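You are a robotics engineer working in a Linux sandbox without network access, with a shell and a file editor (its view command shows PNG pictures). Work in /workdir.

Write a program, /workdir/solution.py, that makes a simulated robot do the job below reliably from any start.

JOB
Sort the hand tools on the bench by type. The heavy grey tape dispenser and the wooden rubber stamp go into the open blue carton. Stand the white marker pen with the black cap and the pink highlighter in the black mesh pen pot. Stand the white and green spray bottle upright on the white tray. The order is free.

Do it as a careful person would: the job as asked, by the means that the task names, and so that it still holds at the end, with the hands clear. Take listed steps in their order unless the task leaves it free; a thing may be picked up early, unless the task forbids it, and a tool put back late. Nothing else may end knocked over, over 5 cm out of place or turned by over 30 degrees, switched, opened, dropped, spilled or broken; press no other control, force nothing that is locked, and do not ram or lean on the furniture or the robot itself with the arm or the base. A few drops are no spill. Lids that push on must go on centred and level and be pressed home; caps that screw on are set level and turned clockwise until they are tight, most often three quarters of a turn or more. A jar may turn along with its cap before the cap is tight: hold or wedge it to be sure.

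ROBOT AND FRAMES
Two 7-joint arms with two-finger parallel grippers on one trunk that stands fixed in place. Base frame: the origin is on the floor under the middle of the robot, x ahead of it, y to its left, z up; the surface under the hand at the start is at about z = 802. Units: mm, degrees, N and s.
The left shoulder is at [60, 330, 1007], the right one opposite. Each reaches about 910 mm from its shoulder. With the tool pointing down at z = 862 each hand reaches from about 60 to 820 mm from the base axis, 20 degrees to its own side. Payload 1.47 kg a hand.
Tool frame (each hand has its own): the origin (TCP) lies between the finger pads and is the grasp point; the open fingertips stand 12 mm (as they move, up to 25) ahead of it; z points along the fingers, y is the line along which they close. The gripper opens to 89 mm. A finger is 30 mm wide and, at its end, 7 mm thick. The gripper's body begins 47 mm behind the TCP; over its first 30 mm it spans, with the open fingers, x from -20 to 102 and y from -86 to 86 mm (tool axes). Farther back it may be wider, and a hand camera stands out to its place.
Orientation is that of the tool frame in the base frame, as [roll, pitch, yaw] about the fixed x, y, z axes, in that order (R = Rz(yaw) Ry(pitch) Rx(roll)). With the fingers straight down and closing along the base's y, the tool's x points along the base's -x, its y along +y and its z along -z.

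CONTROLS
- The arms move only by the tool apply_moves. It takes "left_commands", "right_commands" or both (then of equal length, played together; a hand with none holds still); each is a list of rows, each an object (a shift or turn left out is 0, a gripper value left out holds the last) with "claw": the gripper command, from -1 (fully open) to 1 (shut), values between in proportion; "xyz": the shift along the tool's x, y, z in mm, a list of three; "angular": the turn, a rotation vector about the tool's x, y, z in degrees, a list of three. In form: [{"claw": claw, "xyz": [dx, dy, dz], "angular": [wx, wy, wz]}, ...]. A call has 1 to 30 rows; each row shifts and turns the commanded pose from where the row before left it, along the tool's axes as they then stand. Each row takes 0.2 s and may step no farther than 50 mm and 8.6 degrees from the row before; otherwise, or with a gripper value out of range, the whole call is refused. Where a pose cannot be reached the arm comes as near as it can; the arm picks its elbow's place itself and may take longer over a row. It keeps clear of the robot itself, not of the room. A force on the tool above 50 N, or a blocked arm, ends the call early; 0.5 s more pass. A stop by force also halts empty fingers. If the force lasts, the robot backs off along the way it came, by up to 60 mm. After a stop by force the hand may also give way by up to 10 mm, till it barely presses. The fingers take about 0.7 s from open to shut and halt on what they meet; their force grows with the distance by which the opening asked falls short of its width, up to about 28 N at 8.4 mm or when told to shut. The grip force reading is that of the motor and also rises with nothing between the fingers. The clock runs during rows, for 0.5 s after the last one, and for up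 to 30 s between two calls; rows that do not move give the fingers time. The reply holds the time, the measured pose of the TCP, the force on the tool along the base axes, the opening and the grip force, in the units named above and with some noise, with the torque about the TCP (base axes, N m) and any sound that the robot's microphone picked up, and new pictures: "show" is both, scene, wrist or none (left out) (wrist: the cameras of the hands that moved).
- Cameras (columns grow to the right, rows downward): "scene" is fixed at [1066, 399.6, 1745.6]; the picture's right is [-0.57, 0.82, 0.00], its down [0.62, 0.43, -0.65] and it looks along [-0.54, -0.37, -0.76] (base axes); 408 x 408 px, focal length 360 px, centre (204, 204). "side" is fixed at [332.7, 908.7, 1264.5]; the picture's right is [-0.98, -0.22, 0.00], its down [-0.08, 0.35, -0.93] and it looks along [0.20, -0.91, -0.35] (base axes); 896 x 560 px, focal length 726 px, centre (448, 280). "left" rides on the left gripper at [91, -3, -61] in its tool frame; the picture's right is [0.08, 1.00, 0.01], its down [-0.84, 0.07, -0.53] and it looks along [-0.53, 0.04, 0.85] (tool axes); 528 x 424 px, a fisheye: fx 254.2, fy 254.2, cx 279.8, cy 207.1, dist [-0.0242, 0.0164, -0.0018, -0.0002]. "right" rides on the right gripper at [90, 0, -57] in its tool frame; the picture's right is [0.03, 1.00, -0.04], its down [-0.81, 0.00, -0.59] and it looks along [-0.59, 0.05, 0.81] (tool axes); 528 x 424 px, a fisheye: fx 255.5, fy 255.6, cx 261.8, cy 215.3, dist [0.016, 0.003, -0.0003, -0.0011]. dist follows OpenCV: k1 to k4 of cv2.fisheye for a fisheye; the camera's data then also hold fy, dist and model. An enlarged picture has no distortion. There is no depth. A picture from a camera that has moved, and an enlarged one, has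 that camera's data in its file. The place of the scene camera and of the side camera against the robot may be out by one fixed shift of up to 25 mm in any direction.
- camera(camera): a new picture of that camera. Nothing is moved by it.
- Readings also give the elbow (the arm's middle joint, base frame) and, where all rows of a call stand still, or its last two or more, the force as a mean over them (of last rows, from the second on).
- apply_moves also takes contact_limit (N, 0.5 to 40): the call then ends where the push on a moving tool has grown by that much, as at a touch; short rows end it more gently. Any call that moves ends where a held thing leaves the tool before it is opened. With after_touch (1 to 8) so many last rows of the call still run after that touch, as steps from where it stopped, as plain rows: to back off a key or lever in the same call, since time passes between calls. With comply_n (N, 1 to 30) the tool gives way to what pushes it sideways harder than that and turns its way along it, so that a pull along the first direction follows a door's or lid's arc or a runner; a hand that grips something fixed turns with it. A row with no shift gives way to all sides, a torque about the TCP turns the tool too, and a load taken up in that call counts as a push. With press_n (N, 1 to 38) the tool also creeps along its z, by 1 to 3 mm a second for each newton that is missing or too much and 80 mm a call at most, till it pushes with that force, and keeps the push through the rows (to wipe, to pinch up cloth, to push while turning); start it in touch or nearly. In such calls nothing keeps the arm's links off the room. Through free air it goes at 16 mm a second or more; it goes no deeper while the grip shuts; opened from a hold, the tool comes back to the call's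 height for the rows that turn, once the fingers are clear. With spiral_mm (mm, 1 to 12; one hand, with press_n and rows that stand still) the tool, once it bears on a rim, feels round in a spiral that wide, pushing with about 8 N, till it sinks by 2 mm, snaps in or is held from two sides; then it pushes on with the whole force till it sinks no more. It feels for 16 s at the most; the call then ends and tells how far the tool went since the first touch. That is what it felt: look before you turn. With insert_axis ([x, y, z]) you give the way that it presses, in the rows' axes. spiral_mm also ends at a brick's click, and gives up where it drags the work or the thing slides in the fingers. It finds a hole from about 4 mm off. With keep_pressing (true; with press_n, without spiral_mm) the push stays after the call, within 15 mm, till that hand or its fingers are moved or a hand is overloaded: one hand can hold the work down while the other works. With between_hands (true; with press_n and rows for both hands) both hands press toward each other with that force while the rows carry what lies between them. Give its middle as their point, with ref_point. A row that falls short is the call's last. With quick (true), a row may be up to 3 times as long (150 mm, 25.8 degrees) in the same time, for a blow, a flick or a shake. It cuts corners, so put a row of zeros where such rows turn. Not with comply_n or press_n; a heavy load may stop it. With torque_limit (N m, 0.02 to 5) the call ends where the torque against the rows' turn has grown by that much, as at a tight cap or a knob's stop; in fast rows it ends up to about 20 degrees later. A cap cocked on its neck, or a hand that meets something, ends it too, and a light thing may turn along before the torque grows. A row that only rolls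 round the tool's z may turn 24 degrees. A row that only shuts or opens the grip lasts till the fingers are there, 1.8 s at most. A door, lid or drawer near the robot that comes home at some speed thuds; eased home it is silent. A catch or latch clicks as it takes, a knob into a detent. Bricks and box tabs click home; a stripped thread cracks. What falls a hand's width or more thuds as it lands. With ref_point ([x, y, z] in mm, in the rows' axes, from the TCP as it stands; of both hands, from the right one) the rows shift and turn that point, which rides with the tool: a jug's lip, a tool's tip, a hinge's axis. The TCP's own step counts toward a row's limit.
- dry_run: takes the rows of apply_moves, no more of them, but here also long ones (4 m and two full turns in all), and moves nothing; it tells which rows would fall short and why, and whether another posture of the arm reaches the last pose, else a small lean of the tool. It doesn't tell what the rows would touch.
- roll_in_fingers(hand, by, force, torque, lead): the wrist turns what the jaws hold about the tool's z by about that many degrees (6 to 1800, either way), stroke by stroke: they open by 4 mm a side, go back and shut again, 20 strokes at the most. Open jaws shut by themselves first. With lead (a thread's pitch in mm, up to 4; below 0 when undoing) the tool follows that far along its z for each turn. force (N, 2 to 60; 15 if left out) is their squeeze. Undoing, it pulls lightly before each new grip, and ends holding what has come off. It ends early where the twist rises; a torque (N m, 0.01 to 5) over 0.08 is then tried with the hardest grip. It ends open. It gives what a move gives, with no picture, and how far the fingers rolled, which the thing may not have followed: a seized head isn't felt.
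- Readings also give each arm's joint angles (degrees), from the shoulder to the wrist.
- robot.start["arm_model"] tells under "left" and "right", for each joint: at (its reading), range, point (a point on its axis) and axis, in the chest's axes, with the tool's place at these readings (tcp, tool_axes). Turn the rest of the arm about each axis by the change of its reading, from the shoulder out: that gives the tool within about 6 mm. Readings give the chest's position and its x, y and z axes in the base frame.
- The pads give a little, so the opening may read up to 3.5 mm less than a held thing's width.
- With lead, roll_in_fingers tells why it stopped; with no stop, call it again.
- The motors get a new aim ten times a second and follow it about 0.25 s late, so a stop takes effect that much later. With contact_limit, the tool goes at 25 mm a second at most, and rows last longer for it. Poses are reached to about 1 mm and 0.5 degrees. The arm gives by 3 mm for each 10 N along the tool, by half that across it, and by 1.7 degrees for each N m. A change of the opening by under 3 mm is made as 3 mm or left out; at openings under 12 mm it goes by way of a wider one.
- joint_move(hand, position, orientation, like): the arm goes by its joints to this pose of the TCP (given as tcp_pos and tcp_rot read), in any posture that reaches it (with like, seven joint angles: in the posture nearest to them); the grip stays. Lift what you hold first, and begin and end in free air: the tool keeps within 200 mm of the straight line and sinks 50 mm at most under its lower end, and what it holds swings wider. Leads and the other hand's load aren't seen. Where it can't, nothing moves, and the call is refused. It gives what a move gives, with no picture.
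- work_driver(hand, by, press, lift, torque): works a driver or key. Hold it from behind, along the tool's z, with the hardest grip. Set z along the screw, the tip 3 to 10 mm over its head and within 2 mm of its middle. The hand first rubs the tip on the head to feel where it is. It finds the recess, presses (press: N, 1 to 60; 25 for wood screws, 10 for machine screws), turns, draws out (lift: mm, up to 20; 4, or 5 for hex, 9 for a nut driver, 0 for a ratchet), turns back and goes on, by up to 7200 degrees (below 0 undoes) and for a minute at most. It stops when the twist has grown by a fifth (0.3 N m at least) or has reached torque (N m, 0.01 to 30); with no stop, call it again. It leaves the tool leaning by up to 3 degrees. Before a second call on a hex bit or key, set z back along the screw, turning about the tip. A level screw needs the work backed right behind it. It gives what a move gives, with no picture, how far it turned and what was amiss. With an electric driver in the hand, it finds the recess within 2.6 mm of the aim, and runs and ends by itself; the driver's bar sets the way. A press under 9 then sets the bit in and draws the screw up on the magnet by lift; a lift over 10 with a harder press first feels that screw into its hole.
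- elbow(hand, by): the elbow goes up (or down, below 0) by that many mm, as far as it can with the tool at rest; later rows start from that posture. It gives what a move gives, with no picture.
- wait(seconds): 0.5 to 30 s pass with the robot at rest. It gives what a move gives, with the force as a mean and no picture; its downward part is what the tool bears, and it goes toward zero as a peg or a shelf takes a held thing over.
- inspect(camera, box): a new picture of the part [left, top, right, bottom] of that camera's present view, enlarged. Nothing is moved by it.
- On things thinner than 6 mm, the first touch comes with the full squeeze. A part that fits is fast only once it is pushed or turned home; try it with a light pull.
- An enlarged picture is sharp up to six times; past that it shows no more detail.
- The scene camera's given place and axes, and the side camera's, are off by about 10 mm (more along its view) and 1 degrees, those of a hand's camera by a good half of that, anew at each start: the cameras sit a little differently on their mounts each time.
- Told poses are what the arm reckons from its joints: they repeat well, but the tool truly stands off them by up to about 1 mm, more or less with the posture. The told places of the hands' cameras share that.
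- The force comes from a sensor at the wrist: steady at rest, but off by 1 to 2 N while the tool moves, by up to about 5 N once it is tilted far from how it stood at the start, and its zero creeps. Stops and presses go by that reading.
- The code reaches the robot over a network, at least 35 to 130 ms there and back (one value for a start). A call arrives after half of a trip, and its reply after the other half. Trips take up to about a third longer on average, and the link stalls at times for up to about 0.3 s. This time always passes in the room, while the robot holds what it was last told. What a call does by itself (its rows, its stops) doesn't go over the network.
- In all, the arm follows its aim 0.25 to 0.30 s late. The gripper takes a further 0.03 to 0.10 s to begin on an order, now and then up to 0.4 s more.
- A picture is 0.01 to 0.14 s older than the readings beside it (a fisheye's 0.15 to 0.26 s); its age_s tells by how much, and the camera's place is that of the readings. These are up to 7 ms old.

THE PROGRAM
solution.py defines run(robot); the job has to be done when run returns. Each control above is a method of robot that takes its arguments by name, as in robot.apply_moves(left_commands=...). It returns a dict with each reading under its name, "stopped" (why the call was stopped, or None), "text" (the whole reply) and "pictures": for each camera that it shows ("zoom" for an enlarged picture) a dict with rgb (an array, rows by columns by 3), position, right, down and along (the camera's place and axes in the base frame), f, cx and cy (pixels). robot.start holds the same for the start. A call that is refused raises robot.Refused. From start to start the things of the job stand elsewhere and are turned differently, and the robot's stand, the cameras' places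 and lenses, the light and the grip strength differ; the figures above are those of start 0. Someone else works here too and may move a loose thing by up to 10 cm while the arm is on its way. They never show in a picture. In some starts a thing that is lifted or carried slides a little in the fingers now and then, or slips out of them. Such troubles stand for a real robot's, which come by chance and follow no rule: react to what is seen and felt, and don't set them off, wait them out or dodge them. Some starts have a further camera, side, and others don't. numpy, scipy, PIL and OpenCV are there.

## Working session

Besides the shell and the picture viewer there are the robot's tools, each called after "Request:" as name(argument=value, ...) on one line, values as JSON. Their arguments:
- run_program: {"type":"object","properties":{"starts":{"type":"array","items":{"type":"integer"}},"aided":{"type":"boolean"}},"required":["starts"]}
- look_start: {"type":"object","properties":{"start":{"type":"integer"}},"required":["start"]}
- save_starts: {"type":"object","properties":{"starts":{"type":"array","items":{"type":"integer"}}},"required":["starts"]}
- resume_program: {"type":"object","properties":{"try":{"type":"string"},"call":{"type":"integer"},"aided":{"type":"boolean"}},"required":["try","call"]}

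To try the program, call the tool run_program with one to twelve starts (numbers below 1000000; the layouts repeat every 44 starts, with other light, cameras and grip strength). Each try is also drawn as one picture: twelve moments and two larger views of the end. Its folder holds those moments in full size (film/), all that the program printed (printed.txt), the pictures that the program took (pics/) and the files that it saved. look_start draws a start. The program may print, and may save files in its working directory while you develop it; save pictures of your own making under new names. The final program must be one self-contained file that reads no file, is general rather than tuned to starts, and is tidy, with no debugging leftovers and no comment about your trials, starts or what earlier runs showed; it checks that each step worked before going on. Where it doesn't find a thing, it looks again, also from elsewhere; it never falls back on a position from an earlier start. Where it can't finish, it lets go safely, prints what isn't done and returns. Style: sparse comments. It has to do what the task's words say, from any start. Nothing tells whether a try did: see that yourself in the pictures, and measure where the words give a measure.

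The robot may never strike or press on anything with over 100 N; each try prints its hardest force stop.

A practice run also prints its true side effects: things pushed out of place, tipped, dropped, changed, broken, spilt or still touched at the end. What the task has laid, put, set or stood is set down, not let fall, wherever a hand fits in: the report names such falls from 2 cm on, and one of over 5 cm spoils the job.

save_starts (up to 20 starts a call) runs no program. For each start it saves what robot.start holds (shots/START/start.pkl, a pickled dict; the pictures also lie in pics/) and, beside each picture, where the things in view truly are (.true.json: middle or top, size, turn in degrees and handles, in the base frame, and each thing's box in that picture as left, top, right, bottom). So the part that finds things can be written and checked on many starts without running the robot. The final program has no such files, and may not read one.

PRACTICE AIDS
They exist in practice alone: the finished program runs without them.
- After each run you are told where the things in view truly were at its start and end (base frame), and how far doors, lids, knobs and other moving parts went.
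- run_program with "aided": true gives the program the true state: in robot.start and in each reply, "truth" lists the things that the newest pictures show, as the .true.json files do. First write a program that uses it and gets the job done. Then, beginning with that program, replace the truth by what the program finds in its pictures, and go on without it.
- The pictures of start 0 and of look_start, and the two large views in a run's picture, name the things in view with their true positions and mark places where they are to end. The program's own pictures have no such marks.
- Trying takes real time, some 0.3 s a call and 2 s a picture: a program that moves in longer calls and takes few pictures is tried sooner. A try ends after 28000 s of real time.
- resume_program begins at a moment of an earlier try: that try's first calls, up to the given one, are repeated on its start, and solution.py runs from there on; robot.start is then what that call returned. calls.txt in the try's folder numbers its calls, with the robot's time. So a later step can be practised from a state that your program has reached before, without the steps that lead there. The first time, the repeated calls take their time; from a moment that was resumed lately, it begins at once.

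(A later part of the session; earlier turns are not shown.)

```bash
cd /workdir/dev; cat tail.py x2.py x3.py x4.py lg.sh f.sh ed.py vw.py; ls /workdir; ls /workdir/* -d; ls /workdir/runs 2>/dev/null | tail -30
```

```text
# ======== dev only
import pickle as _pk, time as _tm, traceback as _tb
np.set_printoptions(precision=1, suppress=True, linewidth=220)
_NM = {'carton': 'display carton', 'tray': 'weighing tray'}
_G = [0.]; _W = [0.]; _P = []; _L = []; _V = []; _T = {}; _J = []
def _log(*a): _L.append(' '.join(f'{x:.2f}' if isinstance(x, float) else str(x) for x in a))
def _err(t, F=None):
    u = _T.get(_NM.get(t.name, t.name)); F = t.pose if F is None else F
    if F is None: return 'none'
    if not u: return f'at {t.centre(F)}'
    c = t.centre(F) - (u['centre'] if 'centre' in u else np.array(u['top']) + [0, 0, 8])
    return f"err {c} yaw {(heading(F[:3, 0]) - u['yaw'] + 90) % 180 - 90:.0f} ttilt {u.get('tilt')}"
def _wrap(cls, name, after=None, before=None):
    f = getattr(cls, name)
    def g(*a, **k):
        st = before(*a, **k) if before else None
        r = f(*a, **k)
        if after: after(r, st, *a, **k)
        return r
    setattr(cls, name, g)
def _tilt(F): return float(np.degrees(np.arccos(-F[2, 2].clip(-1, 1))) * np.sign(F[2, 0] + 1e-6))
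_S = []
_bf = best_fit
def best_fit(*a, **k):
    r = _bf(*a, **k); _S.append(round(float(r[1]), 2)); return r
def _pre(s, t, *a, **k): _S.clear(); return t.pose
def _snap(job):
    for v in _V[-2:]: v['poses'] = {t.name: t.pose for t in job.scene.things}; v['level'] = job.scene.level
def _trk(r, st, s, t, views, least=0):
    _snap(_J[0])
    if (r is not None and (not r or t.moved(st) > 0)) or not least: _log("    track" if least else "  TRACK", t.name, r, list(_S), 'moved', float(t.moved(st)), _err(t))
_wrap(Scene, 'find', lambda r, st, s, t, v: (_snap(_J[0]), _log('  find', t.name, r, list(_S), _err(t))), _pre)
_wrap(Scene, 'track', _trk, _pre)
_wrap(Job, 'check_hold', lambda r, st, s, arm, v: (_snap(s), _log('  hold', list(_S), 'moved', float(arm.held.moved(st)), 'rot', rotation_vector(inv(arm.tool) @ arm.held.pose @ inv(st) @ arm.tool), _err(arm.held))), lambda s, arm, v: _pre(s, arm.held))
def _lk(v, st, s, arm, *a, **k):
    _V.append(dict(jpg=cv2.imencode('.jpg', v.rgb, [1, 97])[1], f=v.focal, c=v.middle + .5, told=v.told, hand=v.hand, blocks=v.blocks, balls=v.balls, truth=dict(_T),
                   before={t.name: t.pose for t in s.scene.things}, arms={n: (a.tool, a.joints, a.opening, a.held and a.held.name, a.hold) for n, a in s.arms.items()})); _log('   view', len(_V) - 1, arm.name)
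_wrap(Job, 'look', _lk)
_wrap(Planner, 'best_pick', lambda k, st, s, arms, t, *a, **kw: _log('PICK', t.name, *([k.arm.name, float(k.cost), 'grip', k.grip.point, 'tilt', _tilt(k.route.goal), 'open', k.opening] if k else [None]), 'cpu', _tm.process_time() - st), lambda *a, **k: _tm.process_time())
_wrap(Job, 'travel', lambda r, st, s, arm, ro: _log('  travelled', float(ro.cost), 'tilt', _tilt(ro.goal)))
_wrap(Job, 'grasp', lambda r, st, s, pick, *a: _log('  GRASPED weight', pick.arm.load))
class _R:
    def __init__(s, r):
        s.r = r; s.start = r.start; s.Refused = r.Refused
        for c in ('left', 'right'):
            if c not in s.start['pictures']: s.start['pictures'].update(r.camera(camera=c)['pictures'])
    def __getattr__(s, n):
        def f(**k):
            if _P: _G.append(_tm.process_time() - _P[0]); _W.append(_tm.time() - _P[1])
            try: r = getattr(s.r, n)(**k)
            except s.r.Refused as e: _log('REFUSED', n, e); raise
            _P[:] = _tm.process_time(), _tm.time()
            _T.update({t['name']: t for t in r.get('truth') or []})
            if 'left_tcp_pos' in r:
                h = k.get('hand') or ('left' if 'left_commands' in k else 'right'); rows = k.get(h + '_commands', [])
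                if rows != [{}] or r['stopped']:
                    _log('      >', h[0], r['clock'], n[:5], len(rows), k.get('contact_limit', ''), np.array(r[h + '_tcp_pos']), 'q', np.array(r[h + '_joint angles']).round().astype(int), 'F', np.array(r[h + '_force']), r[h + '_torque'], 'w', r[h + '_grip_width'], r[h + '_grip_force'], r['stopped'] or '', *[v for q, v in r.items() if 'sound' in q])
            return r
        return f
def _verdict(r):
    for c in ('scene', 'left', 'right'): r.camera(camera=c)
    out = []
    for n, h, half in (('tape dispenser', 'display carton', (140, 100)), ('rubber stamp', 'display carton', (140, 100)), ('spray bottle', 'weighing tray', (100, 85)), ('marker pen', 'pen pot', (33, 33)), ('highlighter', 'pen pot', (33, 33))):
        a, b = _T[n], _T[h]; d = turn(Z, -b['yaw'])[:3, :3] @ (np.array(a['centre']) - b.get('centre', b.get('top'))); z = a['centre'][2] - _T['pen pot']['centre'][2] + 49
        if 'carton' in h: half = half[::-1]
        ok = (abs(d[:2]) < half).all() and (z < 60 if 'carton' in h else 130 < z < 143 if 'tray' in h else 50 < z < 85)
        if not ok: out.append(f'{n} {d} z {z}')
    _log('PRINT VERDICT', out or 'good')
_print = print
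def print(*a): _log('PRINT', *a); _print(*a)
_run = run
_wrap(Job, '__init__', lambda r, st, s, *a: _J.append(s))
def run(robot):
    for x in (_L, _V, _T, _J): x.clear()
    t0 = _tm.process_time()
    try: _run(_R(robot))
    except Exception: print(_tb.format_exc()[-900:])
    if 'truth' in robot.start: _verdict(_R(robot))
    import resource, os; _log('cpu', _tm.process_time() - t0, 'mem', resource.getrusage(0).ru_maxrss // 1024, 'gap', max(_G), 'wall', max(_W))
    open('log.txt', 'w').write('\n'.join(_L))
    _pk.dump((_V, {n: (a.correction, a.grey) for n, a in _J[0].arms.items()}, robot.start), open('d.pkl', 'wb'))

# ======== dev only: let go of things on purpose to exercise the recovery code
_rng = [None]; _dropped = set()
_TIP = 0.6
_travel = Job.travel
def _drop_travel(s, arm, route):
    if _rng[0] is None: _rng[0] = np.random.default_rng(int(abs(s.robot.start['left_tcp_pos'][0]) * 10))
    rng, t = _rng[0], arm.held
    if not t or t in _dropped: return _travel(s, arm, route)
    _dropped.add(t)
    path = np.concatenate(route.legs[:3]); n = rng.integers(5, len(path))
    if t is s.scene.bottle and rng.random() < _TIP:
        for _ in range(50):
            n = rng.integers(6, 20); an = rng.random() * 360; F = path[n] @ arm.hold; d = turn(Z, an)[:3, 0]
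            pts = origin(F) + np.outer([60, 120, 180, 240, 300], d)
            if s.scene.on_bench(pts, 60).all() and clearance(np.c_[pts, [70] * 5], [s.scene.pot, s.scene.carton]) > 0 and pts[2, 0] < 760: break
        s.move(arm, path[:n + 1], 20)
        P = pose(position=origin(t.pose))
        s.play(arm, arm.rows([shift(z=-10) @ P @ turn(np.cross(Z, d), 32) @ inv(P) @ arm.tool], 20)); rows = []
    else:
        rows = arm.rows(path[:n + 1], 15 if arm.load > 3 else 25)
    k = max(0, len(rows) - 5); s.play(arm, rows[:k]); rows = rows[k:] + [{} for _ in range(4)]
    rows[0]['claw'] = -1 if t is s.scene.bottle else max(-1, 1 - 2 * (arm.opening + 25) / 89)
    _log('PRINT DROP', t.name, n, 'height', float(t.foot() - s.scene.level))
    s.play(arm, rows + [{'claw': 1}, {}, {}])
    raise Setback('drop did not happen')
Job.travel = _drop_travel

def _mark(r, st, s, *a):
    for t in s.scene.homes:
        if t.name in _MARK: t.dropped = True
_MARK = ['tape dispenser']
_wrap(Job, '__init__', _mark)
_undone = Job.undone
Job.undone = lambda s: [t for t in _undone(s) if t.name in _MARK]

# ======== dev only: let go of things on purpose to exercise the recovery code
_rng = [None]; _dropped = set()
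_TIP = 1
_travel = Job.travel
def _drop_travel(s, arm, route):
    if _rng[0] is None: _rng[0] = np.random.default_rng(int(abs(s.robot.start['left_tcp_pos'][0]) * 10))
    rng, t = _rng[0], arm.held
    if not t or t in _dropped: return _travel(s, arm, route)
    _dropped.add(t)
    path = np.concatenate(route.legs[:3]); n = rng.integers(5, len(path))
    if s.scene.homes[t] is s.scene.carton: n = rng.choice(np.flatnonzero(s.scene.carton.holds(t.centre(path[:28] @ arm.hold), 30)).tolist() + [27])
    if t is s.scene.bottle and rng.random() < _TIP:
        for _ in range(50):
            n = rng.integers(6, 20); an = rng.random() * 360; F = path[n] @ arm.hold; d = turn(Z, an)[:3, 0]
            pts = origin(F) + np.outer([60, 120, 180, 240, 300], d)
            if s.scene.on_bench(pts, 60).all() and clearance(np.c_[pts, [70] * 5], [s.scene.pot, s.scene.carton]) > 0 and pts[2, 0] < 760: break
        s.move(arm, path[:n + 1], 20)
        P = pose(position=origin(t.pose))
        s.play(arm, arm.rows([shift(z=-10) @ P @ turn(np.cross(Z, d), 32) @ inv(P) @ arm.tool], 20)); rows = []
    else:
        rows = arm.rows(path[:n + 1], 15 if arm.load > 3 else 25)
    k = max(0, len(rows) - 3); s.play(arm, rows[:k]); rows = rows[k:] + [{} for _ in range(4)]
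    rows[0]['claw'] = -1 if t is s.scene.bottle else max(-1, 1 - 2 * (arm.opening + 25) / 89)
    _log('PRINT DROP', t.name, n, 'height', float(t.foot() - s.scene.level))
    s.play(arm, rows + [{'claw': 1}, {}, {}])
    raise Setback('drop did not happen')
Job.travel = _drop_travel
_undone = Job.undone
Job.undone = lambda s: [t for t in _undone(s) if s.scene.homes[t] is not s.scene.pot]
#!/bin/bash
# lg.sh RUN : short story of each try
for d in /workdir/runs/$1_start*; do echo "== $d $(grep ^cpu $d/log.txt)"; grep -E 'PRINT|REFUSED|False|^  find|moved ([2-9][0-9]|[0-9]{3})\.' $d/log.txt | tail -n +10 | cut -c1-${2:-150}; done
#!/bin/bash
sed 's/q \[[^]]*\]//; s/the force on the tool.*//; s/the commanded.*//; s/\[-\?[0-9.]*, -\?[0-9.]*, -\?[0-9.]*\] w/w/; s/stopped in/STOP/; s/ (\(left\|right\) hand)//; s/0\.0, //g' | grep -v 'left$\|travelled\| 132[0-9]\.\| 131[0-9]\.' | tr -s ' ' | grep -v 'apply [23] \[' | cut -c1-${1:-130}
import glob
def sub(f,*pairs):
    p=glob.glob(f'/workdir/dev/src/{f}*')[0] if '.' not in f else f; s=open(p).read()
    for a,b in zip(pairs[::2],pairs[1::2]):
        if isinstance(a,tuple):
            i=s.index(a[0]); j=s.index(a[1],i+1) if a[1] else len(s); s=s[:i]+b+s[j:]
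        else:
            assert s.count(a)==1,(s.count(a),a); s=s.replace(a,b)
    open(p,'w').write(s)
import pickle,time,sys,glob
for f in sorted(glob.glob('/workdir/dev/src/*.py')): exec(compile(open(f).read(),f,'exec'))
np.set_printoptions(precision=1,suppress=True,linewidth=200)
NM={'carton':'display carton','tray':'weighing tray'}
def mont(ims,n,s=None):
    ims=[cv2.resize(i,(s,s),interpolation=cv2.INTER_AREA) if s else i for i in ims]
    ims+= [ims[0]*0]*(-len(ims)%n); return np.vstack([np.hstack(ims[i:i+n]) for i in range(0,len(ims),n)])[:,:,::-1]
class Run:
    def __init__(s,name):
        s.dir=sorted(glob.glob(f'/workdir/runs/{name}' if '_' in str(name) else f'/workdir/runs/*_start{name}'))[-1]
        s.V,s.C,s.S=pickle.load(open(s.dir+'/d.pkl','rb'))
    def view(s,i):
        d=s.V[i]; F=d['told']
        v=View(dict(rgb=cv2.imdecode(d['jpg'],1),f=d['f'],cx=d['c'][0],cy=d['c'][1],right=F[:3,0],down=F[:3,1],along=F[:3,2],position=F[:3,3]),d['hand'],d['blocks'],d['balls'])
        v.mount(s.C[v.hand][0]); v.balance(s.C[v.hand][1]); return v
    def scene(s,i,key='poses'):
        while key not in s.V[i]: i+=1
        sc=Scene(); sc.level=s.V[i].get('level',800)
        for t in sc.things: t.pose=s.V[i][key][t.name]
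        return sc
    def truth(s,i,t):
        u=s.V[i]['truth'].get(NM.get(t.name,t.name))
        if not u or u.get('tilt',0)>3: return None
        F=turn(Z,u['yaw']); c=u['centre'] if 'centre' in u else np.array(u['top'])+[0,0,8]
        return pose(position=c-t.centre(F))@F
def draw(v,things,label='',k=2):
    im=cv2.resize(v.rgb,None,fx=k,fy=k,interpolation=cv2.INTER_CUBIC)
    im=cv2.convertScaleAbs(im,alpha=min(2,200/np.percentile(im,97)))
    for t in things:
        for c,P,N,L in visible_outline(t,t.pose,v,[o for o in things if o is not t]):
            for u in v.project(P): cv2.circle(im,tuple((u*k+k/2).astype(int)),2,(255,255,0),-1)
    cv2.drawContours(im,cv2.findContours(cv2.resize(v.clear,None,fx=k,fy=k),cv2.RETR_LIST,cv2.CHAIN_APPROX_SIMPLE)[0],-1,(255,0,0),1)
    cv2.putText(im,str(label),(10,50),0,1.6,(0,255,255),3)
    return im
if __name__=='__main__':
    R=Run(sys.argv[1]); ids=list(map(int,sys.argv[2:])); n=min(len(ids),3 if len(ids) in(5,6,9) else 4)
    cv2.imwrite('/workdir/dev/a.png',mont([draw(R.view(i),R.scene(i).known(),i) for i in ids],n,min(600,1600//n)))
dev
pics
runs
shots
solution.py
start0
/workdir/dev
/workdir/pics
/workdir/runs
/workdir/shots
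/workdir/solution.py
/workdir/start0
017_start142
017_start143
017_start144
017_start145
017_start147
017_start148
017_start149
018_start169
019_start143
019_start170
019_start171
019_start172
019_start173
019_start174
019_start175
019_start176
019_start177
019_start178
019_start179
019_start180
020_start175
021_start175
022_start181
022_start182
022_start183
022_start184
022_start185
022_start187
022_start188
022_start189
```

```bash
cd /workdir/dev; cp -r src src_v4; ./lg.sh 022 170 | head -120
```

```text
== /workdir/runs/022_start181 cpu 115.88 mem 536 gap 17.12 wall 31.13
PRINT DROP tape dispenser 19 height 144.83
PRINT Setback: the tape dispenser slipped out of the fingers
    track carton True [0.25, 0.88] moved 68.05 err [-1.2  1.3  2. ] yaw 0 ttilt 0
    track tape dispenser False [0.01, 0.0, 0.0, 0.0, 0.0, 0.0, 0.0] moved 0.00 err [-83.8  21.9   9. ] yaw -57 ttilt 90
  TRACK tape dispenser True [0.01, 0.0, 0.68] moved 194.98 err [-0.   1.8  1.5] yaw -1 ttilt 90
PRINT DROP spray bottle 8 height 10.79
PRINT Setback: the spray bottle slipped out of the fingers
    track tray True [0.37, 0.97] moved 62.80 err [-4.  -0.5  0.2] yaw 2 ttilt None
    track spray bottle True [0.04, 0.12, 0.28, 0.24, 0.24, 0.19, 0.28, 0.21, 0.31, 0.37, 0.38] moved 294.64 err [ 25.2 158.3  18. ] yaw -64 ttilt 90
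PRINT Setback: the tape dispenser is not where the hand went for it
PRINT DROP rubber stamp 24 height 140.50
PRINT Setback: the rubber stamp slipped out of the fingers
  TRACK rubber stamp True [0.01, 0.22, 0.33, 0.27, 0.08, 0.26, 0.26, 0.34] moved 125.50 err [ 36.1  -8.1 -25.8] yaw -68 ttilt 163
PRINT Setback: the tape dispenser is not where the hand went for it
PRINT Setback: the spray bottle is not where the hand went for it
PRINT Setback: no way to take what is left
PRINT Setback: no way to take what is left
PRINT Setback: no way to take what is left
PRINT Setback: no way to take what is left
PRINT Setback: no way to take what is left
PRINT Setback: no way to take what is left
PRINT Not done: the spray bottle is not known to be set down in its place (tray).
PRINT Not done: the tape dispenser is not known to be set down in its place (carton).
PRINT Not done: the rubber stamp is not known to be set down in its place (carton).
PRINT VERDICT ['spray bottle [ 225.4 -164.5   27. ] z 30.0', 'marker pen [221.1  67.7 -39. ] z 10.0', 'highlighter [329.1 212.4 -40. ] z 9.0']
== /workdir/runs/022_start182 cpu 136.18 mem 307 gap 16.42 wall 38.03
PRINT DROP tape dispenser 27 height 141.01
PRINT Setback: the tape dispenser slipped out of the fingers
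    track tape dispenser True [0.09, 0.16, 0.1, 0.11, 0.15, 0.38, 0.6] moved 125.48 err [-5.4  5.6 -2.6] yaw 10 ttilt 46
PRINT DROP spray bottle 13 height 22.99
PRINT Trying again: drop did not happen
  TRACK tray True [0.33, 0.73] moved 98.42 err [ 1.4  2.2 -0.1] yaw -0 ttilt 0
PRINT Trying again: the spray bottle did not come to rest where it should
PRINT Trying again: the spray bottle did not come to rest where it should
PRINT Setback: the spray bottle slipped out of the fingers
    track tray False [0.0, 0.17] moved 0.00 err [165.  214.3  -1.7] yaw -16 ttilt None
    track spray bottle True [0.02, 0.11, 0.3, 0.13, 0.19, 0.17, 0.39, 0.21, 0.2, 0.22, 0.52] moved 255.40 err [ 7.5 -2.  -2.4] yaw 1 ttilt 82
  TRACK tray False [0.03, 0.13] moved 0.00 err [165.  214.3  -1.7] yaw -16 ttilt None
  find tray True [0.83] err [ 0.8  0.8 -1.7] yaw 0 ttilt None
PRINT DROP rubber stamp 21 height 140.72
PRINT Setback: the rubber stamp slipped out of the fingers
    track spray bottle True [0.4, 0.11, 0.3, 0.16, 0.19, 0.19, 0.4, 0.2, 0.2, 0.22, 0.63] moved 40.03 err [1.7 0.6 2.2] yaw 2 ttilt 82
    track rubber stamp True [0.0, 0.55, 0.43, 0.55, 0.09, 0.66] moved 60.10 err [-20.2   6.2   5.8] yaw -0 ttilt 0
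  hold [0.38, 0.37] moved 24.11 rot [-0.5 -4.3 -0.1] err [ 0.1 -2.6  1.9] yaw -7 ttilt 6
PRINT Setback: the right hand did not get there (stopped in row 3 (right hand): the force on the tool changed by as much as was asked; the commanded pose now lies on the 
    track spray bottle True [0.27, 0.78] moved 66.59 err [ 0.2 -1.6 -0.8] yaw -2 ttilt 0
    track rubber stamp True [0.08, 0.42, 0.06, 0.22, 0.02, 0.24, 0.26, 0.44] moved 55.90 err [ 1.1  0.5 -0.4] yaw -6 ttilt 0
PRINT Setback: the tape dispenser slipped out of the fingers
    track tape dispenser True [0.03, 0.73] moved 75.56 err [ 1.5  1.3 -0.4] yaw 0 ttilt 0
  TRACK rubber stamp False [0.08, 0.0, 0.0, 0.12, 0.0, 0.07, 0.07, 0.15] moved 0.00 err [ 0.9  0.9 -0.4] yaw -3 ttilt 0
  TRACK rubber stamp False [0.21, 0.19, 0.0, 0.0, 0.0, 0.0, 0.0, 0.29] moved 0.00 err [ 0.9  0.9 -0.4] yaw -3 ttilt 0
  TRACK rubber stamp False [0.21, 0.22, 0.0, 0.0, 0.04, 0.09, 0.09, 0.18] moved 0.00 err [ 0.9  0.9 -0.4] yaw -3 ttilt 0
PRINT Setback: the rubber stamp is not to be seen
  TRACK rubber stamp False [0.2, 0.14, 0.0, 0.0, 0.0, 0.0, 0.0, 0.2] moved 0.00 err [ 0.9  0.9 -0.4] yaw -3 ttilt 0
  TRACK rubber stamp False [0.1, 0.05, 0.09, 0.14, 0.0, 0.04, 0.04, 0.14] moved 0.00 err [ 3.9  1.4 -0.4] yaw -2 ttilt 0
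  TRACK rubber stamp False [0.06, 0.0, 0.0, 0.1, 0.0, 0.08, 0.08, 0.11] moved 0.00 err [ 1.7  1.8 -0.4] yaw -1 ttilt 0
  TRACK rubber stamp False [0.08, 0.03, 0.07, 0.09, 0.0, 0.05, 0.05, 0.09] moved 0.00 err [ 1.5  1.5 -0.4] yaw -1 ttilt 0
  TRACK rubber stamp False [0.1, 0.05, 0.11, 0.11, 0.0, 0.07, 0.07, 0.07] moved 0.00 err [ 1.8  2.1 -0.4] yaw -1 ttilt 0
PRINT VERDICT ['marker pen [286. 113. -40.] z 9.0', 'highlighter [227. 217. -40.] z 9.0']
== /workdir/runs/022_start183 cpu 94.24 mem 496 gap 14.07 wall 37.57
PRINT DROP tape dispenser 25 height 140.95
PRINT Setback: the tape dispenser slipped out of the fingers
    track tape dispenser True [0.07, 0.71] moved 69.14 err [-1.7 -1.5 -0. ] yaw 0 ttilt 0
PRINT DROP rubber stamp 21 height 144.61
PRINT Setback: the rubber stamp slipped out of the fingers
    track rubber stamp True [0.0, 0.43, 0.36, 0.62] moved 146.59 err [-1.6 -2.5  2.4] yaw -21 ttilt 108
PRINT DROP spray bottle 6 height 13.27
PRINT Setback: the spray bottle slipped out of the fingers
    track tray True [0.15, 0.89] moved 170.88 err [-5.1 -2.1 -2.9] yaw -0 ttilt None
    track spray bottle False [0.05, 0.11, 0.0, 0.0, 0.0, 0.0, 0.0, 0.0, 0.0, 0.0, 0.12] moved 0.00 err [ -89.7 -182.1  106.8] yaw -21 ttilt 91
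  TRACK spray bottle False [0.06, 0.1, 0.0, 0.0, 0.0, 0.0, 0.0, 0.0, 0.0, 0.0, 0.11] moved 0.00 err [ -89.7 -182.1  106.8] yaw -21 ttilt 91
  find spray bottle True [0.07, 0.87] err [-2.5 -2.8  2.9] yaw 0 ttilt 91
  hold [0.69] moved 28.54 rot [ 1.7  7.6 -1.8] err [-2.1 -3.  -1.9] yaw -2 ttilt 6
PRINT Setback: the right hand did not get there (stopped in row 4 (right hand): the force on the tool changed by as much as was asked; the commanded pose now lies on the 
    track spray bottle False [0.01, 0.0, 0.0, 0.0, 0.0, 0.0, 0.0, 0.0, 0.0, 0.0] moved 0.00 err [675.8 150.  896.8] yaw -46 ttilt 86
  TRACK spray bottle False [0.01, 0.04, 0.0, 0.0, 0.0, 0.0, 0.0, 0.0, 0.0, 0.0, 0.04] moved 0.00 err [675.8 150.  896.8] yaw -46 ttilt 86
  find spray bottle False [0.04, 0.24, 0.25, 0.14, 0.28, 0.23, 0.28, 0.24, 0.15, 0.28] err [675.8 150.  896.8] yaw -46 ttilt 86
  TRACK spray bottle False [0.02, 0.0, 0.0, 0.0, 0.0, 0.0, 0.0, 0.0, 0.0, 0.0] moved 0.00 err [675.8 150.  896.8] yaw -46 ttilt 86
  find spray bottle False [0.11, 0.18, 0.22, 0.14, 0.26, 0.21, 0.29, 0.22, 0.28, 0.28] err [675.8 150.  896.8] yaw -46 ttilt 86
  TRACK spray bottle False [0.02, 0.06, 0.0, 0.0, 0.0, 0.0, 0.0, 0.0, 0.0, 0.0, 0.07] moved 0.00 err [675.8 150.  896.8] yaw -46 ttilt 86
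  find spray bottle False [0.06, 0.07, 0.05, 0.0, 0.0, 0.05, 0.06, 0.0, 0.0, 0.06] err [675.8 150.  896.8] yaw -46 ttilt 86
  TRACK spray bottle False [0.02, 0.0, 0.0, 0.0, 0.0, 0.0, 0.0, 0.0, 0.0, 0.0] moved 0.00 err [674.8 150.  896.8] yaw -46 ttilt 86
  find spray bottle False [0.1, 0.11, 0.15, 0.13, 0.19, 0.21, 0.15, 0.17, 0.12, 0.2] err [674.8 150.  896.8] yaw -46 ttilt 86
  TRACK spray bottle False [0.01, 0.0, 0.0, 0.0, 0.0, 0.0, 0.0, 0.0, 0.0, 0.0] moved 0.00 err [674.8 150.  896.8] yaw -46 ttilt 86
  find spray bottle False [0.14, 0.07, 0.15, 0.17, 0.12, 0.28, 0.21, 0.21, 0.15, 0.25] err [674.8 150.  896.8] yaw -46 ttilt 86
PRINT The spray bottle was not found.
  TRACK spray bottle False [0.01, 0.04, 0.0, 0.0, 0.0, 0.0, 0.0, 0.0, 0.0, 0.0, 0.06] moved 0.00 err [674.8 150.  896.8] yaw -46 ttilt 86
  find spray bottle False [0.04, 0.25, 0.29, 0.14, 0.29, 0.26, 0.28, 0.26, 0.16, 0.3] err [674.8 150.  896.8] yaw -46 ttilt 86
  TRACK spray bottle False [0.03, 0.0, 0.0, 0.0, 0.0, 0.0, 0.0, 0.0, 0.0, 0.0] moved 0.00 err [674.8 150.  896.8] yaw -46 ttilt 86
  find spray bottle False [0.09, 0.21, 0.23, 0.13, 0.26, 0.19, 0.27, 0.24, 0.27, 0.28] err [674.8 150.  896.8] yaw -46 ttilt 86
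  TRACK spray bottle False [0.02, 0.07, 0.0, 0.0, 0.0, 0.0, 0.0, 0.0, 0.0, 0.0, 0.08] moved 0.00 err [674.8 150.  896.8] yaw -46 ttilt 86
  find spray bottle False [0.07, 0.06, 0.06, 0.0, 0.0, 0.07, 0.06, 0.0, 0.0, 0.07] err [674.8 150.  896.8] yaw -46 ttilt 86
  TRACK spray bottle False [0.02, 0.0, 0.0, 0.0, 0.0, 0.0, 0.0, 0.0, 0.0, 0.0] moved 0.00 err [673.8 150.  896.8] yaw -45 ttilt 86
  find spray bottle False [0.1, 0.0, 0.16, 0.15, 0.17, 0.21, 0.18, 0.17, 0.14, 0.22] err [673.8 150.  896.8] yaw -45 ttilt 86
  TRACK spray bottle False [0.01, 0.0, 0.0, 0.0, 0.0, 0.0, 0.0, 0.0, 0.0, 0.0] moved 0.00 err [673.8 150.  896.8] yaw -45 ttilt 86
  find spray bottle False [0.13, 0.11, 0.15, 0.17, 0.11, 0.25, 0.21, 0.21, 0.16, 0.25] err [673.8 150.  896.8] yaw -45 ttilt 86
PRINT The spray bottle was not found.
PRINT Setback: no way to take what is left
    track spray bottle False [0.01, 0.0, 0.0, 0.0, 0.0, 0.0, 0.0, 0.0, 0.0, 0.0] moved 0.00 err [673.8 150.  896.8] yaw -45 ttilt 86
PRINT Setback: no way to take what is left
    track spray bottle False [0.01, 0.0, 0.0, 0.0, 0.0, 0.0, 0.0, 0.0, 0.0, 0.0] moved 0.00 err [673.8 150.  896.8] yaw -45 ttilt 86
PRINT Setback: no way to take what is left
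    track spray bottle False [0.01, 0.0, 0.0, 0.0, 0.0, 0.0, 0.0, 0.0, 0.0, 0.0] moved 0.00 err [673.8 150.  896.8] yaw -45 ttilt 86
PRINT Setback: no way to take what is left
    track spray bottle False [0.01, 0.0, 0.0, 0.0, 0.0, 0.0, 0.0, 0.0, 0.0, 0.0] moved 0.00 err [673.8 150.  896.8] yaw -45 ttilt 86
PRINT Setback: no way to take what is left
    track spray bottle False [0.01, 0.0, 0.0, 0.0, 0.0, 0.0, 0.0, 0.0, 0.0, 0.0] moved 0.00 err [673.8 150.  896.8] yaw -45 ttilt 86
PRINT Setback: no way to take what is left
    track spray bottle False [0.01, 0.0, 0.0, 0.0, 0.0, 0.0, 0.0, 0.0, 0.0, 0.0] moved 0.00 err [673.8 150.  896.8] yaw -45 ttilt 86
PRINT Not done: the spray bottle is not known to be set down in its place (tray).
PRINT Not done: the rubber stamp is not known to be set down in its place (carton).
PRINT VERDICT ['spray bottle [ 613.5  293.  -762. ] z -759.0', 'marker pen [-179.   307.5  -40. ] z 9.0', 'highlighter [-31.4 140.6 -41. ] z 8.0']
== /workdir/runs/022_start184 cpu 34.83 mem 302 gap 13.08 wall 36.71
PRINT DROP tape dispenser 27 height 192.11
PRINT Setback: the tape dispenser slipped out of the fingers
PRINT DROP rubber stamp 26 height 141.38
PRINT Setback: the rubber stamp slipped out of the fingers
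    track rubber stamp True [0.0, 0.78] moved 62.64 err [-1.5  0.3  1.8] yaw -1 ttilt 0
PRINT DROP spray bottle 14 height 24.40
```

```bash
cd /workdir/dev; grep -n 'hold \[0.69\]' ../runs/022_start183/log.txt; awk '/hold \[0.69\] moved 28/{f=1} f{print; n++} n>32{exit}' ../runs/022_start183/log.txt | ./f.sh 170; echo; ./lg.sh 022 150 | sed -n '/start187/,/start188/p' | head -30
```

```text
242:  hold [0.69] moved 28.54 rot [ 1.7  7.6 -1.8] err [-2.1 -3.  -1.9] yaw -2 ttilt 6
 hold [0.69] moved 28.54 rot [ 1.7 7.6 -1.8] err [-2.1 -3. -1.9] yaw -2 ttilt 6
 > r 303.80 apply 24 [ 781.2 -160.5 1053.8] F [ 1. -0.7 -7.8] w 32.80 27.70 
 view 56 right
 hold [0.62] moved 4.59 rot [ 0.9 0.1 -1.2] err [ 0.2 -4.2 -2.7] yaw -0 ttilt 2
 TRACK tray True [0.67] moved 6.40 err [ 1.1 -2.7 -0.4] yaw -0 ttilt 0
 > r 307.60 apply 8 [ 803.1 -137.7 1053. ] F [ 0.9 -0.6 -8.1] w 32.80 27.20 
 view 58 right
 hold [0.67] moved 9.15 rot [ 0.4 1.8 -0.1] err [ 2.1 -4.1 -3.2] yaw 0 ttilt 3
 TRACK tray True [0.52, 0.48] moved 2.49 err [ 3.2 -2.8 -0.2] yaw -0 ttilt 0
 > r 311.90 apply 4 [ 799.3 -152.5 1056.3] F [ 1.3 -0.2 -7.8] w 32.80 28.10 
 view 60 right
 hold [0.63] moved 0.77 rot [ 0.2 -0.1 -0. ] err [ 2.3 -4.1 -3.3] yaw -0 ttilt 3
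 TRACK tray True [0.36, 0.36] moved 0.89 err [ 3.8 -2.8 -0.2] yaw -0 ttilt 0
 > r 316.70 apply 5 9.20 [ 800.2 -150.5 1020.1] F [ 1.3 -0.4 -7.7] w 32.80 27.70 
 > r 320.60 apply 30 10.90 [ 798.6 -150.2 1009.4] F [ 1.3 0.7 -2. ] w 32.80 27.50 STOP row 16: 
 > r 322.00 wait 0 [ 799.1 -150.6 1009.5] F [ 0.7 0.7 -3. ] w 32.80 27.50 
 > r 326.50 apply 8 5 [ 779.9 -145.7 1013. ] F [ 1. 1.2 -0.2] w 49.20 0.40 STOP row 4: 
PRINT Setback: the right hand did not get there (STOP row 4: 
 > r 331.70 apply 8 5 [ 703.8 -128.6 1020.7] F [ 1.6 -0.4 -6.9] w 65.20 0.10 

== /workdir/runs/022_start187 cpu 56.70 mem 303 gap 11.97 wall 27.70
PRINT DROP tape dispenser 27 height 142.97
PRINT Setback: the tape dispenser slipped out of the fingers
    track tape dispenser True [0.02, 0.65] moved 46.33 err [ 4.9  0.6 -2.7] yaw 2 ttilt 0
PRINT DROP spray bottle 19 height 24.03
PRINT Setback: the spray bottle slipped out of the fingers
    track spray bottle False [0.03, 0.0, 0.0, 0.0, 0.0, 0.1, 0.0, 0.0, 0.0, 0.0, 0.1] moved 0.00 err [ 85.6 138.7 104.2] yaw 35 ttilt 91
  TRACK spray bottle False [0.03, 0.0, 0.0, 0.0, 0.0, 0.08, 0.0, 0.0, 0.0, 0.0, 0.09] moved 0.00 err [ 85.6 138.7 104.2] yaw 35 ttilt 91
  find spray bottle True [0.23, 0.91] err [ 1.7  1.1 -0.9] yaw 0 ttilt 91
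PRINT DROP rubber stamp 24 height 141.24
PRINT Setback: the rubber stamp slipped out of the fingers
    track rubber stamp True [0.08, 0.25, 0.34, 0.41, 0.04, 0.14, 0.12, 0.43] moved 85.27 err [-0.8 -0.8 -1.7] yaw -14 ttilt 108
  hold [0.64] moved 30.23 rot [ 1.2  6.9 -0.9] err [-1.6 -3.9 -5.3] yaw -4 ttilt 7
PRINT Setback: the right hand did not get there (stopped in row 4 (right hand): the force on the tool changed by as much as was asked; the commanded p
    track spray bottle True [0.04, 0.85] moved 58.42 err [ 2.2  0.9 -3.7] yaw -1 ttilt 0
PRINT VERDICT ['marker pen [260.2  64.  -40. ] z 9.0', 'highlighter [125.5  59.  -41. ] z 8.0']
== /workdir/runs/022_start188 cpu 43.99 mem 309 gap 13.47 wall 28.32
```

```bash
cd /workdir/dev; python vw.py 022_start183 56 57 60 61; grep -n -B14 -A6 'did not get there' ../runs/022_start187/log.txt | ./f.sh 170; grep -n -B8 -A6 'did not get there' ../runs/022_start182/log.txt | ./f.sh 170; grep PICK ../runs/022_start18[237]/log.txt | grep bottle
```

```text
262- > r 320.90 apply 5 [ 820.9 -277.7 1064.2] F [ 2.4 0.9 -11.2] w 32.00 27.20 
265- view 62 right
267- hold [0.52, 0.54] moved 7.72 rot [ 0.9 1.5 -0.7] err [ 5.3 -5.9 -6. ] yaw -4 ttilt 2
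268- TRACK tray True [0.59] moved 2.23 err [ 0.9 -2. -1.2] yaw -1 ttilt 0
270- > r 327.30 apply 5 9.90 [ 819.6 -275.3 1029.9] F [ 2.5 1. -11.2] w 32.00 26.70 
271- > r 331.60 apply 30 12.30 [ 819.5 -274.5 1018.2] F [ 2.8 1.8 -5.8] w 32.00 27.10 STOP row 18: 
272- > r 332.90 wait 0 [ 819.4 -274.9 1018.2] F [ 2.9 1.9 -6.9] w 32.00 26.70 
275- > r 337.50 apply 8 5 [ 796.3 -267.2 1021.2] F [ 2.8 0.9 -8.5] w 47.20 0.00 STOP row 4: 
276:PRINT Setback: the right hand did not get there (STOP row 4: 
278- > r 342.60 apply 8 5 [ 740.8 -244.3 1032.8] F [ 2.4 1. -3.4] w 63.20 0.10 STOP row 7: 
268- TRACK tray True [0.48, 0.24] moved 4.43 err [-1.5 -2.6 0.7] yaw 1 ttilt 0
270- > r 335.70 apply 5 9.15 [ 647.5 -235.1 1015. ] F [-0.1 0.1 -8.3] w 32.30 27.50 
271- > r 338.90 apply 30 10.80 [ 647.4 -235.3 1007.9] F [-0.6 -0.9 -3.4] w 32.30 27.50 STOP row 13: 
272- > r 340.30 wait 0 [ 647.5 -235.2 1007.9] F [-0.4 -0.8 -4.4] w 32.30 27.10 
275- > r 345.10 apply 8 5 [ 645.8 -222.9 1011.9] F [ 0.6 0.2 -1.9] w 47.50 0.00 STOP row 3: 
276:PRINT Setback: the right hand did not get there (STOP row 3: 
278- > r 350.20 apply 8 5 [ 637.6 -149.1 1040.6] F [-0.1 0.2 -0.5] w 63.60 0.00 
../runs/022_start182/log.txt:PICK spray bottle right 0.47 grip (0, 0, 253) tilt 30.00 open 54 cpu 1.23
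../runs/022_start182/log.txt:PICK spray bottle right 5.04 grip (0, 0, 205) tilt -10.00 open 61 cpu 11.71
../runs/022_start182/log.txt:PICK spray bottle right 6.82 grip (0, 0, 205) tilt 0.00 open 45 cpu 8.92
../runs/022_start182/log.txt:PICK spray bottle right 6.99 grip (0, 0, 205) tilt 10.00 open 45 cpu 10.58
../runs/022_start183/log.txt:PICK spray bottle left 0.68 grip (0, 0, 253) tilt 40.00 open 54 cpu 1.82
../runs/022_start183/log.txt:PICK spray bottle right 5.88 grip (0, 0, 205) tilt 32.00 open 61 cpu 10.29
../runs/022_start187/log.txt:PICK spray bottle right 1.56 grip (0, 0, 253) tilt 40.00 open 54 cpu 2.70
../runs/022_start187/log.txt:PICK spray bottle right 5.36 grip (0, 0, 205) tilt -10.00 open 45 cpu 4.66
../runs/022_start187/log.txt:PICK spray bottle right 5.40 grip (0, 0, 205) tilt -10.00 open 45 cpu 5.65
../runs/022_start187/log.txt:PICK spray bottle right 5.16 grip (0, 0, 205) tilt -10.00 open 45 cpu 4.43
```

View /workdir/dev/a.png

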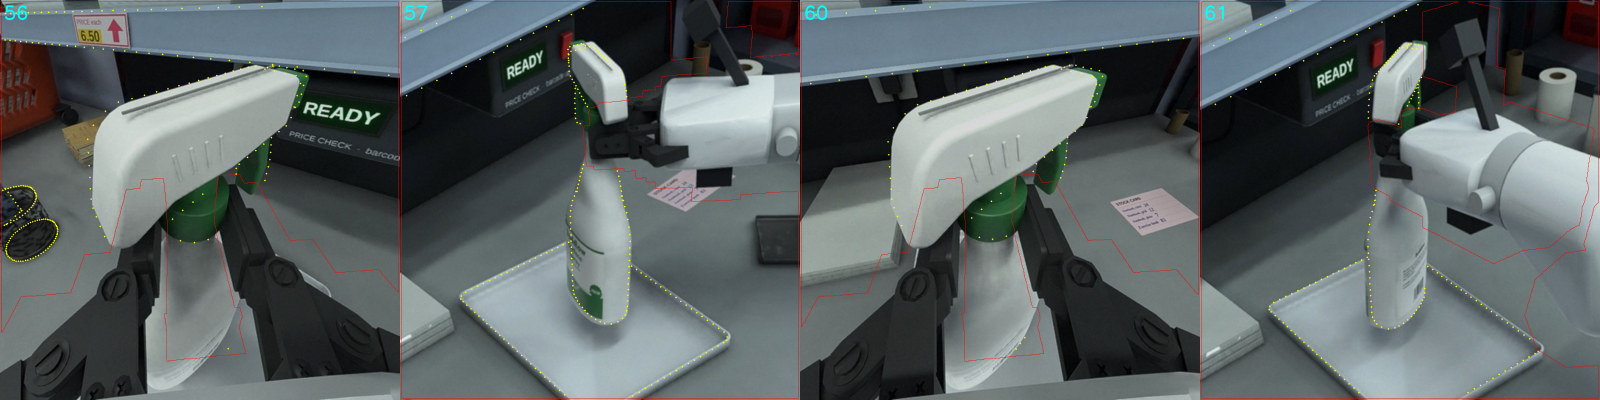

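```bash
cd /workdir/dev; python vw.py 022_start181 28 29 64 65; grep -n 'spray bottle' ../runs/022_start181/log.txt | cut -c1-200; sed -n '/DROP spray/,+22p' ../runs/022_start181/log.txt | ./f.sh 150
```

```text
41:  find spray bottle True [0.81] err [-1.  -0.3  0.7] yaw 2 ttilt 0
92:PICK spray bottle right 1.50 grip (0, 0, 253) tilt 80.00 open 54 cpu 1.38
102:  TRACK spray bottle True [0.87] moved 2.23 err [-0.7 -1.9 -0.3] yaw 1 ttilt 0
107:  TRACK spray bottle True [0.79] moved 4.31 err [-2.5 -1.9 -0.7] yaw -1 ttilt 0
119:PRINT DROP spray bottle 8 height 10.79
121:PRINT Setback: the spray bottle slipped out of the fingers
130:    track spray bottle True [0.04, 0.12, 0.28, 0.24, 0.24, 0.19, 0.28, 0.21, 0.31, 0.37, 0.38] moved 294.64 err [ 25.2 158.3  18. ] yaw -64 ttilt 90
132:PICK spray bottle right 7.04 grip (0, 0, 205) tilt 32.00 open 61 cpu 9.88
203:PICK spray bottle right 7.20 grip (0, 0, 205) tilt 32.00 open 61 cpu 10.38
246:PICK spray bottle right 6.96 grip (0, 0, 205) tilt 33.37 open 61 cpu 9.56
272:    track spray bottle True [0.43, 0.05, 0.31, 0.24, 0.25, 0.22, 0.22, 0.33, 0.3, 0.31, 0.34] moved 11.31 err [ 25.3 158.2  21.9] yaw -61 ttilt 90
274:PICK spray bottle right 8.16 grip (0, 0, 205) tilt 32.00 open 61 cpu 1.61
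285:  TRACK spray bottle True [0.3, 0.0, 0.27, 0.25, 0.19, 0.24, 0.34, 0.24, 0.38, 0.3, 0.32] moved 13.85 err [ 24.8 156.3  26.4] yaw -66 ttilt 90
286:PICK spray bottle None cpu 1.11
287:PRINT Setback: the spray bottle is not where the hand went for it
299:PICK spray bottle None cpu 1.10
302:PICK spray bottle None cpu 1.36
312:PICK spray bottle None cpu 1.10
315:PICK spray bottle None cpu 1.35
323:PICK spray bottle None cpu 1.10
326:PICK spray bottle None cpu 1.31
333:    track spray bottle True [0.35, 0.06, 0.27, 0.23, 0.22, 0.21, 0.27, 0.3, 0.3, 0.34, 0.33] moved 18.14 err [ 25.2 154.7  27.8] yaw -63 ttilt 90
335:PICK spray bottle None cpu 0.15
338:PICK spray bottle None cpu 0.39
346:PICK spray bottle None cpu 0.16
348:PICK spray bottle None cpu 0.38
361:PRINT Not done: the spray bottle is not known to be set down in its place (tray).
364:PRINT VERDICT ['spray bottle [ 225.4 -164.5   27. ] z 30.0', 'marker pen [221.1  67.7 -39. ] z 10.0', 'highlighter [329.1 212.4 -40. ] z 9.0']
PRINT DROP spray bottle 8 height 10.79
 > r 138.10 apply 7 [ 735.8 -403.2 1051.8] F [-1.8 1.7 3.1] w 0.00 21.80 
PRINT Setback: the spray bottle slipped out of the fingers
 > r 144.60 apply 7 10 [ 734.1 -402. 1186.5] F [-1.2 1.7 3.7] w 0.00 21.10 
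 view 29 right
 track tray True [0.37, 0.97] moved 62.80 err [-4. -0.5 0.2] yaw 2 ttilt None
 track spray bottle True [0.04, 0.12, 0.28, 0.24, 0.24, 0.19, 0.28, 0.21, 0.31, 0.37, 0.38] moved 294.64 err [ 25.2 158.3 18. ] yaw -64 ttilt 90
PICK tape dispenser left 5.62 grip (15, 0, 35) tilt 10.00 open 89 cpu 0.55
PICK spray bottle right 7.04 grip (0, 0, 205) tilt 32.00 open 61 cpu 9.88
 > l 174.00 apply 15 [741.2 345. 919.3] F [0.2 0.1 0.6] w 88.90 0.10 
 view 31 right
```

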